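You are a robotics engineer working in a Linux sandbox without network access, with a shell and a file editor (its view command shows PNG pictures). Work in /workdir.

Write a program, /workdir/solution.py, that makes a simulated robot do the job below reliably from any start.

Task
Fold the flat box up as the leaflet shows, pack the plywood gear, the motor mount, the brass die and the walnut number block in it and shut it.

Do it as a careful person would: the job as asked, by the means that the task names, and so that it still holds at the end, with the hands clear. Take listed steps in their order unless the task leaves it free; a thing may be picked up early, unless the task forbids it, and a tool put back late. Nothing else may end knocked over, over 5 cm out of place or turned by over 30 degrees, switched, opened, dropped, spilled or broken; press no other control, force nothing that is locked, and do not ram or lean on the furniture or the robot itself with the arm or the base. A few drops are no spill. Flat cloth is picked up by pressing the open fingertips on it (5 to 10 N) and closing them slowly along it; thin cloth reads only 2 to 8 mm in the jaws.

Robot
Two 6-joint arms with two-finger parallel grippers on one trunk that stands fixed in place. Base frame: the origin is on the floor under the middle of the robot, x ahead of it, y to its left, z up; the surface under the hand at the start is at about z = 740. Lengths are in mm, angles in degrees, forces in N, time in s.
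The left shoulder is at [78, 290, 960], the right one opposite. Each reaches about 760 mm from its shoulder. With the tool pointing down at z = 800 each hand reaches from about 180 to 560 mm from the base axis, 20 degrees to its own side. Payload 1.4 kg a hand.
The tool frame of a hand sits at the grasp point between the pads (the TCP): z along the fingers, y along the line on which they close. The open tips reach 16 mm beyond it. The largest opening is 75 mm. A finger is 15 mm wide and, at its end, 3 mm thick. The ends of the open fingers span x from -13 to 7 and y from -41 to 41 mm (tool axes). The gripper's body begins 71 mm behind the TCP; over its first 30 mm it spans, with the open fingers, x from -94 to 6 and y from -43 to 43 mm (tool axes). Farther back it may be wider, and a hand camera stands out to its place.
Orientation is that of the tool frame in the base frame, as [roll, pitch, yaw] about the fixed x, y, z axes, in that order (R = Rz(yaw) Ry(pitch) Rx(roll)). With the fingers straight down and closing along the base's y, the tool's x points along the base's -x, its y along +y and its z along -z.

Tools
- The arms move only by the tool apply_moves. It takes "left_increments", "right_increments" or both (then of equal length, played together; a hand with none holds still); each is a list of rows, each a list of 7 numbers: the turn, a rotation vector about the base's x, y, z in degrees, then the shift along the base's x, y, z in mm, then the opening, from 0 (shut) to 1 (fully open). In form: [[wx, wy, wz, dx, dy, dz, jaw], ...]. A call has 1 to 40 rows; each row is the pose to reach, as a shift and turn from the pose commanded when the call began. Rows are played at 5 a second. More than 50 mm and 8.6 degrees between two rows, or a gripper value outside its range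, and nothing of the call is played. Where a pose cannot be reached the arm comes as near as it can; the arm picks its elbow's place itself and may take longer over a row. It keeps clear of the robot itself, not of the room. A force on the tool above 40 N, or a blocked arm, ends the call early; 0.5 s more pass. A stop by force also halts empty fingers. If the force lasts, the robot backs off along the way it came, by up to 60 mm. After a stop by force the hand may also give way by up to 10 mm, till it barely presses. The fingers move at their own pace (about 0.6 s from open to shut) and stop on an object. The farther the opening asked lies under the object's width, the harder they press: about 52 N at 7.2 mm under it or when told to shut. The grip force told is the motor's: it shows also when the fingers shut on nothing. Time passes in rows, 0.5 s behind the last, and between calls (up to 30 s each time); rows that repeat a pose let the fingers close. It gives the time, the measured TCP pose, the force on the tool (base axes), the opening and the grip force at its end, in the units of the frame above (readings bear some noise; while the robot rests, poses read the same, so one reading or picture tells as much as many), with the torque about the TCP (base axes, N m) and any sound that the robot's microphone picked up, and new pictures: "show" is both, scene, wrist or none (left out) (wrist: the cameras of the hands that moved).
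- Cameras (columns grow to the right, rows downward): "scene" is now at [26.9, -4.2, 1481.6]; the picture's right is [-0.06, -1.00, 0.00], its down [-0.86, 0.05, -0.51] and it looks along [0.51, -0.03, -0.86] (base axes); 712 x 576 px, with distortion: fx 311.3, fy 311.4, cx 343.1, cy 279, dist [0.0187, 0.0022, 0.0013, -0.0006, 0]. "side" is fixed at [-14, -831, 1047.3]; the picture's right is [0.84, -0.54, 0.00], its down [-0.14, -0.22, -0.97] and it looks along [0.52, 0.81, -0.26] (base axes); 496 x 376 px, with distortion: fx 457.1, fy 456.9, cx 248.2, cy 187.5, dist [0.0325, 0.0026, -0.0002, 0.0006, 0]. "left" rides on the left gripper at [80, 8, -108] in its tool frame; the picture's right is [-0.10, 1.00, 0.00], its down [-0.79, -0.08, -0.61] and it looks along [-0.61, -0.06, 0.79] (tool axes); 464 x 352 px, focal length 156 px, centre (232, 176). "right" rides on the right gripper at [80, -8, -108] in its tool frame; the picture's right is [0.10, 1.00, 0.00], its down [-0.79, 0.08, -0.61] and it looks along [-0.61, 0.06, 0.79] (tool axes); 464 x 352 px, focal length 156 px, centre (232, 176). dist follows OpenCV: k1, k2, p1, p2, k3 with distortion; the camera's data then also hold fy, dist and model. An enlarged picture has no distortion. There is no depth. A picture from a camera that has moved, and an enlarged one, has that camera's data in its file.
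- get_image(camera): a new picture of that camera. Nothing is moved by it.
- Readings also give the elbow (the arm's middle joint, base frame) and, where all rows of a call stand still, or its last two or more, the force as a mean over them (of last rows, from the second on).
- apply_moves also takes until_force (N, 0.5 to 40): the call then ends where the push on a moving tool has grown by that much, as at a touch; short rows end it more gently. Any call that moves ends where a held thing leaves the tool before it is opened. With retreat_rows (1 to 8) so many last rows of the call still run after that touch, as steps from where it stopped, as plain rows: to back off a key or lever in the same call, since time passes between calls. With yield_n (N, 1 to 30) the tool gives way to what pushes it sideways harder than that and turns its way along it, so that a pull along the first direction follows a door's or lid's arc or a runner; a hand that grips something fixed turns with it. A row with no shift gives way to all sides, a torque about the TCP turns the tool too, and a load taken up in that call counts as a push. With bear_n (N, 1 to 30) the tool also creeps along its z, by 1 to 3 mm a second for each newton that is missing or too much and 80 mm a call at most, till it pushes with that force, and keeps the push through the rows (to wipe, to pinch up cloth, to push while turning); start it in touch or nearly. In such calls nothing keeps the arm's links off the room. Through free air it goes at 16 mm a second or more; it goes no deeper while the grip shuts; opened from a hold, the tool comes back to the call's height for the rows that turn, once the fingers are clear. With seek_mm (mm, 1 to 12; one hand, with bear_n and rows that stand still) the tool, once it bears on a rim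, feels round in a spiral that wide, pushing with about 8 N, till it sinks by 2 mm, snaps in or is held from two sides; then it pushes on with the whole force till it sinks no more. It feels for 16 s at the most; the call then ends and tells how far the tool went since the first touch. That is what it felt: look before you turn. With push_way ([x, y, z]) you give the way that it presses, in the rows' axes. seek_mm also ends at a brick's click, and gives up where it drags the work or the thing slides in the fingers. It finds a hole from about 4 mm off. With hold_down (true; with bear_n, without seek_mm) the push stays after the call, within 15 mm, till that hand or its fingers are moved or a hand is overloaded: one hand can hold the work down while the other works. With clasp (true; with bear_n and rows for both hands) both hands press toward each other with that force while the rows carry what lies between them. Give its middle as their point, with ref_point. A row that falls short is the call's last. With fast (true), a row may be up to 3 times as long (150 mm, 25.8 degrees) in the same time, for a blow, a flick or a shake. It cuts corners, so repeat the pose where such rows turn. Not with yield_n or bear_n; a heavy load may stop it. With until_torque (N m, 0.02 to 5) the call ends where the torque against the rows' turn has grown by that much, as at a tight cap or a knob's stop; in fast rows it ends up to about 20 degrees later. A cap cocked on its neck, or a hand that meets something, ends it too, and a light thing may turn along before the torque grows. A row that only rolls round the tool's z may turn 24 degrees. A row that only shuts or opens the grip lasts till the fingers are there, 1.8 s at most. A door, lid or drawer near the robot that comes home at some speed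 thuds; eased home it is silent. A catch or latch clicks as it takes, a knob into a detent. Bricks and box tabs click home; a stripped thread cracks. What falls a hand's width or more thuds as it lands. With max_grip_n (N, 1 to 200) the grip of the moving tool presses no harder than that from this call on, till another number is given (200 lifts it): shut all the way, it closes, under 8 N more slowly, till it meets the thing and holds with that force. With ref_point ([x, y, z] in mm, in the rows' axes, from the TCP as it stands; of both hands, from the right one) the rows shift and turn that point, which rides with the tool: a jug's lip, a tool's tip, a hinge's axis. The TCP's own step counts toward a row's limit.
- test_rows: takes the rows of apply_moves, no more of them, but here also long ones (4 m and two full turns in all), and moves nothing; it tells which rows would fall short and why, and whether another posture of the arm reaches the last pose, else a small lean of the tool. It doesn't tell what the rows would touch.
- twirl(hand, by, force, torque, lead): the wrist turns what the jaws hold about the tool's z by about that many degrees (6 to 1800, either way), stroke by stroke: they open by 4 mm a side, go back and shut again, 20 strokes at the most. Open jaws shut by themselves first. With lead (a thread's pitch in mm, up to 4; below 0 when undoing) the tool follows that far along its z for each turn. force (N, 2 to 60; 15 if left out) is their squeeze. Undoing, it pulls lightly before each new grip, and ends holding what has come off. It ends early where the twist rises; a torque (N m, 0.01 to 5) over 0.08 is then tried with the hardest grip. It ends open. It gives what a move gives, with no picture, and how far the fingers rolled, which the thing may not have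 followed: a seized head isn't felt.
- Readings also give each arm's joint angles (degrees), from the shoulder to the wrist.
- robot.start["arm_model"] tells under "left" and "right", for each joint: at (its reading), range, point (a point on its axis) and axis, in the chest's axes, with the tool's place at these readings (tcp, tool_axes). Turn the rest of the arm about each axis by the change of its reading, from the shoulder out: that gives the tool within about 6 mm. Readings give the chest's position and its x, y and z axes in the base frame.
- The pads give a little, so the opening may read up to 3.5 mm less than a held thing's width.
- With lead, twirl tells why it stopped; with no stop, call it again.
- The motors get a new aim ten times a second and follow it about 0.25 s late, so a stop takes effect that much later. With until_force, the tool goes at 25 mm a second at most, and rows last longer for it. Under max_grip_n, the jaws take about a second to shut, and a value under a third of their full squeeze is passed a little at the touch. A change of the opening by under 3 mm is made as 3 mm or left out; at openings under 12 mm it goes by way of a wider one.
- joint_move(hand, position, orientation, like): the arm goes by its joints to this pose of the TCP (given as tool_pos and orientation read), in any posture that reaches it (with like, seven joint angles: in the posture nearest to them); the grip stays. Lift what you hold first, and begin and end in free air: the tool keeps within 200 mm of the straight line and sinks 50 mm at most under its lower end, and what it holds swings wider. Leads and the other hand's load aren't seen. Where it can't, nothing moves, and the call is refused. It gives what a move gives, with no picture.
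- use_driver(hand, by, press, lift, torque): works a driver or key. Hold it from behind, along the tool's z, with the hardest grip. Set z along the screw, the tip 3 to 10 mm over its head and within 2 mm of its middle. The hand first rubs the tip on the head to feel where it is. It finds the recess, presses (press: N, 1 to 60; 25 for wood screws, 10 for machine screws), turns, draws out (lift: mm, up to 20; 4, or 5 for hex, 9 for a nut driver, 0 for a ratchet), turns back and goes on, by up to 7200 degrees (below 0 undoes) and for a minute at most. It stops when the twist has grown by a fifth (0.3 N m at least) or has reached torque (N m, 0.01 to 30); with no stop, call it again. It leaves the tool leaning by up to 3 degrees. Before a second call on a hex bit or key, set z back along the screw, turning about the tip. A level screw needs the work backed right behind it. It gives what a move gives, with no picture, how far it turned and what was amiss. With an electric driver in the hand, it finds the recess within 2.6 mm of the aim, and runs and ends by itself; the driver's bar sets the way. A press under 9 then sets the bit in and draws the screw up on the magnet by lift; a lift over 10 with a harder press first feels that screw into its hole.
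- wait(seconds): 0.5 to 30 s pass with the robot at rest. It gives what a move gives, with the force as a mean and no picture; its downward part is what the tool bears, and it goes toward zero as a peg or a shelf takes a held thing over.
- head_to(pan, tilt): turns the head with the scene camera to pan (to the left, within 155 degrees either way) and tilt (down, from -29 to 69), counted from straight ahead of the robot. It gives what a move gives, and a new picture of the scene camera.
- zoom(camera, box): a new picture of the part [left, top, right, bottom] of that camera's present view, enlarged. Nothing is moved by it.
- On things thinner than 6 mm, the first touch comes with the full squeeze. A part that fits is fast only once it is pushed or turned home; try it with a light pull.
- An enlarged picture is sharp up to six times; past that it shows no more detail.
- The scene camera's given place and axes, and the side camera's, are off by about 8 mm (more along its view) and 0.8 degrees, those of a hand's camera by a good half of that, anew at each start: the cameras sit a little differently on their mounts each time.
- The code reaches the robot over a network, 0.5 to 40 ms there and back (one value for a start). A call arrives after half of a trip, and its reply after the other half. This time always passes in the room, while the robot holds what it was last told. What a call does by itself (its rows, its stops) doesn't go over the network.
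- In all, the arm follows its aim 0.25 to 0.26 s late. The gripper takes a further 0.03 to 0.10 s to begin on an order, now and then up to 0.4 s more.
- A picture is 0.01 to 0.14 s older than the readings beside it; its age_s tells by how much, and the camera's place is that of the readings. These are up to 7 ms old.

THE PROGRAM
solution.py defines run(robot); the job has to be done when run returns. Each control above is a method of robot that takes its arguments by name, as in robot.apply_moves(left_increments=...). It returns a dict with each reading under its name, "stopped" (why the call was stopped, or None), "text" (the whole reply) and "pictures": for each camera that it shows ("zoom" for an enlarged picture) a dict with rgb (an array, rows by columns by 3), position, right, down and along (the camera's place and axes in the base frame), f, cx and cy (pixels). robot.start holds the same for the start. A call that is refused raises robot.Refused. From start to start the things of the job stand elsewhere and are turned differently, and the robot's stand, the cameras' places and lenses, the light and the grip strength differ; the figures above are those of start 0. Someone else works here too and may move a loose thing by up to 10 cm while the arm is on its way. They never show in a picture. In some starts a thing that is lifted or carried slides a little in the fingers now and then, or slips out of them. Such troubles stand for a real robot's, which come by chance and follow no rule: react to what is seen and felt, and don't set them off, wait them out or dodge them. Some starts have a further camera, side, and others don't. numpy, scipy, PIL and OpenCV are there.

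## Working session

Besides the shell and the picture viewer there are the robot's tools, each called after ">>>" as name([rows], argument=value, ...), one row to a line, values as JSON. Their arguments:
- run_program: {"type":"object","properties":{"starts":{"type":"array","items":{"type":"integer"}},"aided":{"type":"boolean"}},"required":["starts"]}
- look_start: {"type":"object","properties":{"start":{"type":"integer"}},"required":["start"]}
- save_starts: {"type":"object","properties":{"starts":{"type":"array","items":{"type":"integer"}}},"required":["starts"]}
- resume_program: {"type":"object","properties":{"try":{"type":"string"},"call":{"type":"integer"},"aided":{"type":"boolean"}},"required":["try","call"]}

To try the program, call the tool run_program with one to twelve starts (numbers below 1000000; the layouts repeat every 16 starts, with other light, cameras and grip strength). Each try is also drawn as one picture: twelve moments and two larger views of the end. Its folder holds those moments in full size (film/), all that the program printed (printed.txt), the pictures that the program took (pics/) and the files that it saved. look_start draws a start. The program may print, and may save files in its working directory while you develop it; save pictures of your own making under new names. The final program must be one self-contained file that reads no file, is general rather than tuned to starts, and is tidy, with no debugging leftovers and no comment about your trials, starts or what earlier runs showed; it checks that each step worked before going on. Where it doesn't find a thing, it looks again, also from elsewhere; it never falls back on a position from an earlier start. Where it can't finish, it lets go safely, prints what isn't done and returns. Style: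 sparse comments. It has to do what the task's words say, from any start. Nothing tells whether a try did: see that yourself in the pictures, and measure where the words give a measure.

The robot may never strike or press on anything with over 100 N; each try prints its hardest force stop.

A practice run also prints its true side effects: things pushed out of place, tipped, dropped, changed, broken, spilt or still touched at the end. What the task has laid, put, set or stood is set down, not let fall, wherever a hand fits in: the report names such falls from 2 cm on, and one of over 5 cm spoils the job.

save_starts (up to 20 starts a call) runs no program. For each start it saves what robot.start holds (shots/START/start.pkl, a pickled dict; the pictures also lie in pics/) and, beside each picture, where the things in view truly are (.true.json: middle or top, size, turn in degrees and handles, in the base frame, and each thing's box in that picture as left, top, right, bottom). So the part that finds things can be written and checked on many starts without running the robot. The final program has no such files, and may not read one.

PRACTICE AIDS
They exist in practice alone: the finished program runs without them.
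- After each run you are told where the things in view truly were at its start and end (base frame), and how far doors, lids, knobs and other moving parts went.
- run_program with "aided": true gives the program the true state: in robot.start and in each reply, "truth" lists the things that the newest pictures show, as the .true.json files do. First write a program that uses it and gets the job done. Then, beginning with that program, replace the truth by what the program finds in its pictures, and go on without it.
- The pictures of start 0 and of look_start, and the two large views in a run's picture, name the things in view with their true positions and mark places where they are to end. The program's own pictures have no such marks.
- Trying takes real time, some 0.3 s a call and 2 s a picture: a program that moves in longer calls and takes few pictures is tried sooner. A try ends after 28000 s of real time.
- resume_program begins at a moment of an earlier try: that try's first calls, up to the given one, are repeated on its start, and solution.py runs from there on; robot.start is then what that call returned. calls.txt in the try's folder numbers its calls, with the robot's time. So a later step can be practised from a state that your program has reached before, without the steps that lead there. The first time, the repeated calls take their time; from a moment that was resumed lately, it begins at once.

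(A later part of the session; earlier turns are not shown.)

```bash
cd /workdir/dev; ls -la; wc -l *.py; cat modules.txt
```

```text
total 212
drwxr-xr-x 3 agent agent  4096 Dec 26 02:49 .
drwxr-xr-x 7 agent agent  4096 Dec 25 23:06 ..
-rw-r--r-- 1 agent agent  5133 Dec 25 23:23 belief.py
-rw-r--r-- 1 agent agent   717 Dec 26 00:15 build.py
-rw-r--r-- 1 agent agent  1360 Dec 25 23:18 cal1.py
-rw-r--r-- 1 agent agent  1545 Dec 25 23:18 cal2.py
-rw-r--r-- 1 agent agent  2850 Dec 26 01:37 dev.py
-rw-r--r-- 1 agent agent  1233 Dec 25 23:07 e1.py
-rw-r--r-- 1 agent agent  1332 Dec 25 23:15 e2.py
-rw-r--r-- 1 agent agent  1824 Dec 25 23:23 e3.py
-rw-r--r-- 1 agent agent  1010 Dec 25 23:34 e4.py
-rw-r--r-- 1 agent agent  1790 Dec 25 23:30 e5.py
-rw-r--r-- 1 agent agent  3160 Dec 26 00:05 e6.py
-rw-r--r-- 1 agent agent   897 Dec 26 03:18 e7.py
-rw-r--r-- 1 agent agent  1181 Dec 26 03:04 e8.py
-rw-r--r-- 1 agent agent  1131 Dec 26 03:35 e9.py
-rw-r--r-- 1 agent agent  2629 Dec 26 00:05 ex.py
-rw-r--r-- 1 agent agent 15054 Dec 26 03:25 fold.py
-rw-r--r-- 1 agent agent  2344 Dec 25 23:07 h0.py
-rw-r--r-- 1 agent agent  4966 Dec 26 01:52 hooks.py
-rw-r--r-- 1 agent agent   649 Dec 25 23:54 k1.py
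-rw-r--r-- 1 agent agent  2890 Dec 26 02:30 kin.py
-rw-r--r-- 1 agent agent   897 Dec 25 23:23 lib.py
-rw-r--r-- 1 agent agent  2791 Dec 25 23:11 model.py
-rw-r--r-- 1 agent agent    52 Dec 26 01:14 modules.txt
-rw-r--r-- 1 agent agent  8262 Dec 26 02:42 motion.py
-rw-r--r-- 1 agent agent  1493 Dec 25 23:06 off.py
drwxr-xr-x 2 agent agent  4096 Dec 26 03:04 old
-rw-r--r-- 1 agent agent   528 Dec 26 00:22 olib.py
-rw-r--r-- 1 agent agent  4284 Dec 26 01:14 pack.py
-rw-r--r-- 1 agent agent 10989 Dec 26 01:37 plan.py
-rw-r--r-- 1 agent agent   502 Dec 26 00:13 see.py
-rw-r--r-- 1 agent agent  5681 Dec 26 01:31 shape.py
-rw-r--r-- 1 agent agent   852 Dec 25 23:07 showlog.py
-rw-r--r-- 1 agent agent  1052 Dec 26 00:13 t1.py
-rw-r--r-- 1 agent agent   497 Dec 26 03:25 t2.py
-rw-r--r-- 1 agent agent  1309 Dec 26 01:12 t3.py
-rw-r--r-- 1 agent agent   793 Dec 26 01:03 t4.py
-rw-r--r-- 1 agent agent  1070 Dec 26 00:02 top.py
-rw-r--r-- 1 agent agent  8697 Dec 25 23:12 vision.py
   111 belief.py
    17 build.py
    19 cal1.py
    23 cal2.py
    47 dev.py
    25 e1.py
    26 e2.py
    32 e3.py
    19 e4.py
    29 e5.py
    50 e6.py
    17 e7.py
    27 e8.py
    20 e9.py
    40 ex.py
   286 fold.py
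    43 h0.py
   124 hooks.py
    13 k1.py
   100 kin.py
    16 lib.py
    76 model.py
   188 motion.py
    33 off.py
    12 olib.py
    87 pack.py
   220 plan.py
     9 see.py
   125 shape.py
    17 showlog.py
    17 t1.py
     8 t2.py
    23 t3.py
    24 t4.py
    19 top.py
   193 vision.py
  2135 total
kin shape model vision belief motion plan fold pack
```

```bash
cd /workdir/dev; cat shape.py; cat fold.py
```

```text
TRUNK = vec(-80, -430, 790), vec(160, 430, 850)
TIP = vec(0, 0, 16)
DOWN = ry(180)
STIFFNESS = vec(1.15, 1.3, 1.25, 0.25, 0.22, 0.18)
# Balls (x, y, z, radius) in the tool's frame; a finger's y counts from its pad.
FINGER_BALLS = np.array([
    (3.5, 1, 13.5, 2.5), (-3, 1, 13.5, 2.5), (2, 2, 3, 4), (-13, 2, 1, 4), (1, 3, -12, 5), (-14, 3, -12, 5),
    (-28, 3, -13, 5), (-1, 6, -28, 8), (-22, 6, -28, 8), (-44, 5, -28, 7), (-3, 12, -49, 12), (-28, 12, -49, 12),
    (-52, 10, -47, 11), (-72, 8, -47, 9), (-90, 8, -51, 8)], float)
BODY_BALLS = np.array([(x, y, -76, 16) for x in (-6, -44, -82) for y in (-32, 0, 32)]
                      + [(-44, 0, z, 33) for z in (-105, -135, -165)]
                      + [(x, 0, -121, 10) for x in (5, 25, 45, 65)] + [(88, 0, -118, 27)], float)
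RADII = np.r_[FINGER_BALLS[:, 3], FINGER_BALLS[:, 3], BODY_BALLS[:, 3], 35, 35, 40, 45, 40, 38, 38, 38, 52, 40, 40]
IS_FINGER = np.arange(len(RADII)) < 2 * len(FINGER_BALLS)
IS_TIP = IS_FINGER & (RADII < 4.5)
HAND = np.arange(len(RADII)) < 2 * len(FINGER_BALLS) + len(BODY_BALLS)
SHUT_FINGERS = np.array([(x, s * np.interp(d, (0, 28, 72), (2.7, 5, 23) if x > 0 else (2.7, 5, 14)), -d)
                         for d in np.arange(0, 56, 2.0) for x in (6, -5 - d) for s in (-1, 1)])


def turns(axis, degrees):
    a = np.radians(np.asarray(degrees, float))
    R = np.zeros(a.shape + (3, 3))
    i, j = (axis + 1) % 3, (axis + 2) % 3
    R[..., axis, axis], R[..., i, i], R[..., j, j], R[..., j, i], R[..., i, j] = 1, np.cos(a), np.cos(a), np.sin(a), -np.sin(a)
    return R


def tip_poses(R, tip):
    """Tool poses with these orientations whose fingertips lie at these points."""
    p = tip - R @ TIP
    T = np.zeros(p.shape[:-1] + (4, 4))
    T[..., :3, :3], T[..., :3, 3], T[..., 3, 3] = R, p, 1
    return T


def lifted(T, d):
    T = np.array(T)
    T[..., :3, 3] += d
    return T


def many_ik(side, T):
    """Like ik, for an array of poses."""
    s, R = SIGN[side], T[..., :3, :3]
    w = T[..., :3, 3] - R @ TCP_IN_WRIST - arm_root(side)
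    phi = np.degrees(np.arctan2(w[..., 1], w[..., 0]))
    M = turns(2, -phi) @ R
    a = np.arctan2(M[..., 0, 2], M[..., 2, 2]) % (2 * np.pi)
    c = -np.degrees(np.arcsin(np.clip(M[..., 1, 2], -1, 1)))
    d = np.degrees(np.arctan2(M[..., 1, 0], M[..., 1, 1]))
    r, h = np.hypot(w[..., 0], w[..., 1]) - 20 - WRIST * np.sin(a), w[..., 2] - WRIST * np.cos(a)
    bend = np.arccos(np.clip((r * r + h * h - UPPER ** 2 - FORE ** 2) / (2 * UPPER * FORE), -1, 1))
    q2 = np.degrees(np.arctan2(r, h) - np.arctan2(FORE * np.sin(bend), UPPER + FORE * np.cos(bend)))
    q3 = np.degrees(bend) + FORE_BEND
    return np.stack([s * phi, q2, q3, np.degrees(a) - q2 - q3, 90 + s * c, s * d], -1)


def joint_room(q):
    """Degrees to the nearest end of a joint's range, or to a stretched elbow."""
    return np.minimum(np.minimum(q - Q_LOW, Q_HIGH - q).min(-1), (q[..., 2] - 30) / 2)


def links(side, q):
    """Each joint's place and the axes of the link behind it, for an array of joint angles."""
    s = SIGN[side]
    Z = turns(2, s * q[..., 0])
    shoulder = arm_root(side) + 20 * Z[..., 0]
    elbow = shoulder + UPPER * (Z @ turns(1, q[..., 1]))[..., 2]
    F = Z @ turns(1, q[..., 1] + q[..., 2])
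    pitch = elbow + 245 * F[..., 2] - 60 * F[..., 0]
    A = Z @ turns(1, q[..., 1] + q[..., 2] + q[..., 3])
    R = A @ turns(0, s * (q[..., 4] - 90)) @ turns(2, s * q[..., 5])
    return shoulder, elbow, pitch, pitch + WRIST * A[..., 2], F, A, R


def compliance(side, q):
    """Degrees that each soft joint gives for a force (N) and a torque (N m) at the fingertips."""
    shoulder, elbow, pitch, wrist, _, A, R = links(side, q)
    tip, s = wrist + R @ (TCP_IN_WRIST + TIP), SIGN[side]
    joints = [(arm_root(side), s * UP + 0 * tip), (shoulder, A[..., 1]), (elbow, A[..., 1]), (pitch, A[..., 1]),
              (wrist, s * A[..., 0]), (wrist, s * R[..., 2])]
    return np.stack([np.concatenate([np.cross(axis, tip - p) / 1000, axis], -1) for p, axis in joints], -2) / STIFFNESS[:, None]


def deflection(side, q, force):
    return (compliance(side, q)[..., :3] @ force[..., None])[..., 0]


def hand_balls(T, opening):
    """Centres of the balls that stand for a hand."""
    finger = FINGER_BALLS[:, :3]
    local = np.r_[finger, finger * (1, -1, 1), BODY_BALLS[:, :3]]
    spread = np.outer(np.r_[np.ones(len(finger)), -np.ones(len(finger)), np.zeros(len(BODY_BALLS))], (0, 0.5, 0))
    return T[..., None, :3, 3] + (local + np.asarray(opening, float)[..., None, None] * spread) @ np.swapaxes(T[..., :3, :3], -1, -2)


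def arm_balls(side, q, opening):
    shoulder, elbow, pitch, wrist, F, A, R = links(side, q)
    hand = hand_balls(tip_poses(R, wrist + R @ (TCP_IN_WRIST + TIP)), opening)
    rest = [wrist - 48 * A[..., 0], wrist - 70 * A[..., 0], (wrist + pitch) / 2 - 30 * A[..., 0]]
    rest += [pitch - k * F[..., 2] for k in (0, 45, 90, 135, 180)]
    rest += [elbow - 25 * F[..., 0], 0.7 * elbow + 0.3 * shoulder, 0.4 * elbow + 0.6 * shoulder]
    return np.concatenate([hand, np.stack(rest, -2)], -2)


def block_gap(points, low, high):
    d = np.maximum(low - points, points - high)
    out = np.maximum(d, 0)
    return np.sqrt(np.einsum('...i,...i', out, out)) + np.minimum(np.maximum(np.maximum(d[..., 0], d[..., 1]), d[..., 2]), 0)


def seen_from(T, points):
    return (points - T[..., None, :3, 3]) @ T[..., :3, :3]


def trunk_gap(balls):
    return (block_gap(balls, *TRUNK) - RADII).min(-1)


def arms_gap(a, b):
    square = (a * a).sum(-1)[..., :, None] + (b * b).sum(-1)[..., None, :] - 2 * a @ np.swapaxes(b, -1, -2)
    return (np.sqrt(np.maximum(square, 0)) - RADII - RADII[:, None]).min((-1, -2))


FLAP_LENGTH = {'side+': 50.5, 'side-': 50.5, 'wing+': 42.6, 'wing-': 42.6, 'flap': 42.3, 'top': 56.5}
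FLAP_SPAN = {'side+': (-55, 55), 'side-': (-55, 55), 'wing+': (-250, -198), 'wing-': (198, 250), 'flap': (-50, 50),
             'top': (-44, 44), 'front': (-16, 16)}


def crease_frame(angles, name):
    """In the box's frame: x along the crease, y outward over the flat panel, z up from its parent."""
    parent, point, out, _ = PANELS[name]
    return panel_poses(np.eye(4), angles)[parent] @ pose(np.c_[np.cross(vec(*out, 0), UP), vec(*out, 0), UP], (*point, 0))


def sprung(angle):
    """Where a crease comes to rest after being bent that far."""
    return max(0.55 * (angle - 9), 0)


def rim(name, angle):
    return (rx(angle) @ vec(0, FLAP_LENGTH[name], -CARD / 2))[1:] - (0, CARD / 2)


def fork_stroke(angles, name, rows, changes, touched):
    """The jaws work across a crease. Rows: the inner fingertip's place and height, the hand's inward roll,
    the opening and the downward push."""
    inner, z, roll, opening, press = np.array(rows, float).T[:5]
    along, flip, pitch = np.array([(along, flip, pitch) for along in np.linspace(*FLAP_SPAN[name], 5) for flip in (0, 180)
                                   for pitch in (-24, -12, 0, 12, 24)], float).T[..., None]
    R = turns(0, roll) @ turns(1, pitch) @ turns(2, flip) @ DOWN
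    zero = np.zeros(R.shape[:2])
    pin = np.stack([along + zero, inner + zero, CARD / 2 + z + 2.5 * np.maximum(np.sin(np.radians(roll)), 0) + zero], -1)
    middle = np.stack([zero, opening / 2 + zero, 5.5 * np.abs(np.sin(np.radians(pitch))) + zero], -1)
    T = crease_frame(angles, name) @ tip_poses(R, pin + (turns(0, roll) @ middle[..., None])[..., 0])
    cost = np.abs(pitch[:, 0]) / 3 + np.abs(along[:, 0] - np.mean(FLAP_SPAN[name])) / 40
    return Stroke(T, opening, shapes_of(angles, changes), press, touched, cost)


def flap_stroke(angles, name, rows):
    """A fork stroke whose rows end with the flap's angle."""
    return fork_stroke(angles, name, rows, [{name: row[-1]} for row in rows], (name, PANELS[name][0], 'inner'))


def landing(pin, wide, roll, press, angle, high):
    return ([(pin, z, roll, wide, 0, angle) for z in (max(high + 20, 42), 7, 3, 0)]
            + [(pin, 0, roll, wide, press * k, angle) for k in (0.5, 1)])


def prise_stroke(angles, name, most=46):
    """One finger pins the card at the crease, the other grips the flap's edge, and the hand rolls it up."""
    start = angles[name]
    edge = rim(name, start)
    if name == 'top':
        angles = {**angles, 'front_ear+': 110, 'front_ear-': 110}  # they give way to the finger's back
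    rows = landing(-8, edge[0] + 12, -3.2, 18, start, edge[1])
    wide = edge[0] + 3
    for roll in np.r_[-3.4, -3.4, -1.5, -1.5, np.linspace(2, most, int(most / 6.5) + 1), [most] * 4]:
        rows.append((-4, 0, roll, wide, 18, start + 1.06 * (roll + 3.4)))
    rest = sprung(rows[-1][-1])
    loose = min(FLAP_LENGTH[name] + 22, 75)
    rows += [(-4, 0, most, loose - 6, 14, rest), (-4, 0, most - 6, loose, 6, rest), (-7, 8, most - 12, loose, 0, rest),
             (-8, 26, most / 2, loose, 0, rest), (-8, rim(name, rest)[1] + 26, most / 3, loose, 0, rest)]
    return flap_stroke(angles, name, rows)


def bend_stroke(angles, name, most=34):
    """The jaws close on a raised flap and bend it inward as far as it goes."""
    start = angles[name]
    edge = rim(name, start)
    rows = landing(-20, edge[0] + 27, -3, 16, start, edge[1])
    for angle in np.linspace(start, 90 + most, 11):
        roll = np.interp(angle, (start + 15, 90 + most), (-3, most))
        rows.append((-18, 0, roll, (rx(-roll) @ vec(0, *(rim(name, angle) + (18, 0))))[1] - 2, 16, angle))
    rows += [(-11, 0, most, 9, 8, angle), (-3.5, 0, most, 0, 5, angle), (-3.5, 0, most, 0, 5, angle)]
    rows += [(-3.5, 0, most * 0.75, 22, 8, 105), (-5, 0, most * 0.4, 30, 6, 85), (-12, 8, 6, 34, 0, 85), (-15, 68, 6, 34, 0, 85)]
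    return flap_stroke(angles, name, rows)


def carry_stroke(angles, name, roll):
    """The jaws take a standing wall; the four middle rows ride with the box."""
    start, held = angles[name], 90 + roll
    y, z = 24 * np.cos(np.radians(held)), 24 * np.sin(np.radians(held))
    top = rim(name, start)[0]
    wide = abs(top - y) + 36
    apart = (min(y, top) - 18, wide)
    rows = [(apart[0], 74, roll, wide, 0, start), (apart[0], z - wide / 2 * np.sin(np.radians(roll)), roll, wide, 0, start)]
    rows += [(y, z, roll, 0, 0, held)] * 5
    return flap_stroke(angles, name, rows + rows[1::-1])


def on_inner_wall(front, fold, distance):
    """A point of the rolled wall, this far from its top crease, which takes the first 90 degrees of the fold."""
    return sum(length * rx(angle)[1:, 1] for length, angle in ((51, front), (7, front + min(fold, 90)), (distance - 7, front + fold)))


def roll_rows(f, g):
    """A fingertip gets under the raised edge, lifts the front wall, folds the rest over the ears, and the jaws pinch the two walls.
    Rows: that fingertip's place and height, the hand's roll, the opening, the front wall's angle and the fold."""
    y, z = on_inner_wall(f, g, 56)
    under = max(y - z + 7, on_inner_wall(f, g, 33)[0])
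    rows = [(y + 30, 75, -50, 0, f, g), (y + 12, 22, -50, 0, f, g), (y + 5, 3, -50, 0, f, g), (under, 3, -50, 0, f, g)]
    rising = [(f + (90 - f) * k, g + more, roll, opening) for k, more, roll, opening in (
        (0.14, 8, -50, 0), (0.3, 13, -45, 0), (0.48, 14, -38, 8), (0.66, 14, -30, 20), (0.84, 14, -24, 32), (1, 18, -22, 42))]
    for front, fold, roll, opening in rising + [(90, 68, -22, 46), (90, 86, -22, 43), (90, 100, -22, 40)]:
        slope = front + fold
        tip = on_inner_wall(front, fold, 35) - np.interp(slope, (110, 170), (4, 1.4)) * rx(slope)[1:, 2] - (0, CARD / 2)
        rows.append((*tip, roll, opening, front, fold))
    return rows + [(y, z, roll, opening, 90, fold) for y, z, roll, opening, fold in (
        (-24, 56, -22, 29, 90), (-15, 59, -22, 19, 85), (-15, 54, -18, 19, 100), (-15, 48, -12, 19, 125), (-15, 40, -5, 19, 145),
        (-15, 28, 0, 19, 160), (-14, 12, 2, 19, 170), (-10, 8, 4, 15.5, 178), (-8, 8, 4, 12.2, 180), (-19, 20, 0, 31, 180), (-19, 80, 0, 31, 180))]


def roll_strokes(angles):
    rows = roll_rows(angles['front'], angles['top'] + angles['inner'])
    changes = [{'front': f, 'top': min(g, 90), 'inner': max(g - 90, 0)} for *_, f, g in rows]
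    work = fork_stroke(angles, 'front', [(*row[:4], 0) for row in rows], changes, ('front', 'top', 'inner', 'front_ear+', 'front_ear-'))
    return work, hold_stroke(work, (-50, -40), (-25, 40), press=20)


def against(panel, name, spot, R, sign):
    """Poses of the shut fingers as they touch a panel with their tips over a spot, pushing along its normal
    times sign; and where on the panel they touch."""
    local = np.swapaxes(panel[..., :3, :3], -1, -2) @ R
    points = SHUT_FINGERS @ np.swapaxes(local, -1, -2)
    low, high = PANEL_BOUNDS[name]
    flat = points[..., :2] + spot[..., None, :]
    depth = np.where(((flat > low[:2] - 1) & (flat < high[:2] + 1)).all(-1), sign * points[..., 2], -9)
    share = np.exp(depth - depth.max(-1, keepdims=True))
    tip = np.concatenate([np.broadcast_to(spot, depth.shape[:-1] + (2,)), -sign * (depth.max(-1, keepdims=True) + CARD / 2)], -1)
    return panel @ tip_poses(local, tip), (flat * share[..., None]).sum(-2) / share.sum(-1)[..., None]


def hover(T, height=78):
    return lifted(T, np.maximum(height - T[..., 2, 3] - 16 * T[..., 2, 2], 30)[..., None] * UP)


def sweep_stroke(angles, name, spots, changes, back, badness, follow=(0,), tilt=50):
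    """The shut fingers push a panel from behind through these changes of the angles, and leave it as it springs back."""
    shapes = shapes_of(angles, [changes[0]] * 2 + changes + [back] * 3)
    panel, rng = shapes[name], np.random.default_rng(1)
    R = leanings(tilt, 1000)[0]
    spot, share = np.array(spots, float)[rng.integers(len(spots), size=len(R))], rng.choice(follow, len(R))
    turned = np.cumsum([vec(0, 0, 0)] + [rotvec(b[:3, :3] @ a[:3, :3].T) for a, b in zip(panel, panel[1:])], 0)
    turned -= turned[2:-3].mean(0)
    along = Rotation.from_rotvec(np.radians(share[:, None, None] * turned).reshape(-1, 3)).as_matrix()
    T, touch = against(panel, name, spot[:, None], along.reshape(len(R), -1, 3, 3) @ R[:, None], 1)
    for i, off in ((0, 8), (1, 8), (-2, 6), (-1, 6)):
        T[:, i] = lifted(T[:, i], -off * panel[i, :3, 2])
    T[:, 0], T[:, -1] = hover(T[:, 0], 90), hover(T[:, -1], 90)
    cost = badness(touch[:, 2:-3]) + 6 * (1 + R[:, 2, 2])
    return Stroke(T[cost < 20], 0, shapes, 0, (name,), cost[cost < 20])


def hold_stroke(work, low, high, name='base', press=18):
    """The shut fingers pin a panel that lies on the table, clear of the box all through the work."""
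    panel = work.shapes[name][0]
    R = leanings(45, 900, 2)[0]
    T = against(panel, name, np.random.default_rng(3).uniform(low, high, (len(R), 2)), R, -1)[0]
    picks = np.linspace(0, len(work.opening) - 1, 4).astype(int)
    T = np.stack([hover(T, 90), lifted(T, 6 * UP)] + [T] * len(picks), 1)
    shapes = {key: states[np.r_[0, 0, picks]] for key, states in work.shapes.items()}
    return Stroke(T, 0, shapes, [0, 0, 0] + [press] * (len(picks) - 1), (name,), 10 * (1 + R[:, 2, 2]))


def ear_strokes(angles, name, most=155):
    """An ear is pushed low and far from its crease, or its side wall gives way first."""
    e, s = (1 if 'front' in name else -1), (1 if name[-1] == '+' else -1)
    spots = [(e * u, s * v) for u in (120, 126) for v in (98, 106, 114)]
    steps = np.linspace(angles[name], most, int((most - angles[name]) / 14) + 2)
    wall = PANELS[name][0]
    upright = np.interp(steps, (0, 70), (angles[wall], min(angles[wall] + 7, 91)))

    def badness(touch):
        lever, height = np.abs(touch[..., 0]) - 78.5, np.abs(touch[..., 1]) - 86.5
        lean = ((0.45 * steps + 5) * np.cos(np.radians(steps)) * height / lever).max(1)
        return np.maximum(lean - 8, 0) ** 2 / 8 + np.maximum(38 - lever.min(1), 0) / 2

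    work = sweep_stroke(angles, name, spots, [{name: a, wall: b} for a, b in zip(steps, upright)], {name: sprung(most) + 3}, badness, (0, 0.25, 0.5), 40)
    return work, hold_stroke(work, (-65, -65), (65, 65))


class Folder(Mover):
    mishaps = 0
    chance = np.random.default_rng(5)

    def look(self, side):
        pass

    def reach(self, way):
        """Brings the hand to a way's first pose and gives the way's poses as the box is seen from there."""
        self.make_room(way)
        self.go(way)
        self.look(way.side)
        return self.belief.box() @ way.T

    def best(self, *strokes):
        """The best way of any of these strokes, the earlier ones preferred; after a mishap, one of the next best."""
        ways = [(way.score - 3 * i, way) for i, stroke in enumerate(strokes) for way in self.room.ways(stroke, self.belief.box())]
        if not ways:
            raise Trouble('no hand can reach')
        return max(ways, key=lambda item: item[0] + self.mishaps * self.chance.uniform(0, 4))[1]

    def withdraw(self):
        """Lets go and lifts whichever hand is down at the work."""
        for side, arm in self.arms.items():
            T = arm.tool()
            if apply(T, TIP)[2] < TABLE_Z + 85:
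                arm.load = np.zeros(6)
                opening = min(arm.width + 14, 75) if arm.width > 1 else 0
                self.play({side: [T] * 3}, {side: opening / 75})
                self.follow(side, [lifted(T, -15 * T[:3, 2]), hover(lifted(T, -25 * T[:3, 2]), FLOOR_Z + 95)])

    def attempt(self, action, *arguments):
        try:
            action(*arguments)
            self.mishaps = 0
        except Stopped:
            self.mishaps += 1
            self.withdraw()
            self.look('left')

    def prise(self, name):
        angles = self.belief.angles()
        way = self.best(*[prise_stroke(angles, name, most) for most in (46, 40, 34, 28)])
        side, T, opening, pushes = way.side, self.reach(way), way.opening, way.pushes * (0.85 if self.mishaps else 1)
        self.follow(side, T[:6], opening[:6], pushes[:6], max_grip_n=200)
        self.play({side: T[6:-5]}, {side: (opening[6] - 14) / 75}, {side: pushes[6:-5]}, max_grip_n=16)
        held = self.arms[side].width > opening[6] - 11 and self.reply[side + '_grip_force'] > 3
        tell(self, side, name, 'prised %s' % held, side)
        self.follow(side, T[-5:], opening[-5:], pushes[-5:], max_grip_n=200)
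        self.look(side)

    def bend(self, name, hold=6, most=52):
        way = self.best(*[bend_stroke(self.belief.angles(), name, roll) for roll in (most, most - 3)])
        side, T, opening, pushes = way.side, self.reach(way), way.opening, way.pushes
        self.follow(side, T[:-4], opening[:-4], pushes[:-4])
        tell(self, side, name, 'bent', side)
        self.robot.wait(seconds=hold)
        self.follow(side, T[-4:], opening[-4:], pushes[-4:])
        self.look(side)

    def carry_ways(self, goal):
        box, angles = self.belief.box(), self.belief.angles()
        path = np.array([blend(box, goal, t) for t in (0, 0, 0, 0.25, 0.5, 0.75, 1, 1, 1)])
        strokes = [carry_stroke(angles, name, roll) for name in ('side+', 'side-') if angles[name] > 55 for roll in (-10, 5)]
        return sorted((way for stroke in strokes for way in self.room.ways(stroke, path)), key=lambda way: -way.score)

    def carry(self, goal):
        way = self.carry_ways(goal)[0]
        side, T = way.side, self.reach(way)
        self.follow(side, T[[0, 1, 2, 2, 2]], way.opening[[0, 1, 2, 2, 2]])
        box = self.belief.box()
        self.play({side: [B @ way.T[2] for B in line(box, goal, 12, 3) + [goal]]})
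        self.follow(side, goal @ way.T[[7, 7, 8]], way.opening[7])
        self.belief.x[62:65] = *goal[:2, 3], np.degrees(np.arctan2(goal[1, 0], goal[0, 0]))
        self.belief.loosen(4, 2)
        self.look(side)

    def straighten(self, name):
        """A wall that has been pushed outward stays leaning; a pinch sets it upright again."""
        way = self.best(carry_stroke(self.belief.angles(), name, 1))
        self.follow(way.side, self.reach(way), way.opening)
        self.look(way.side)

    def pin(self, work, hold):
        best = self.room.pair(work, hold, self.belief.box())
        if not best:
            raise Trouble('no way to hold and fold')
        _, way, holder = best
        self.follow(holder.side, self.reach(holder)[:4], 0, holder.pushes[:4])
        self.go(way)
        self.look(way.side)
        return way, holder

    def unpin(self, holder):
        T = self.arms[holder.side].aimed()
        self.follow(holder.side, [T, hover(T, FLOOR_Z + 90)], 0)

    def fold_ear(self, name):
        way, holder = self.pin(*ear_strokes(self.belief.angles(), name))
        T = self.belief.box() @ way.T
        self.follow(way.side, T[:-3], 0)
        self.robot.wait(seconds=5)
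        peek(self, 'ear')
        self.follow(way.side, T[-3:], 0)
        self.unpin(holder)
        self.look(way.side)
```

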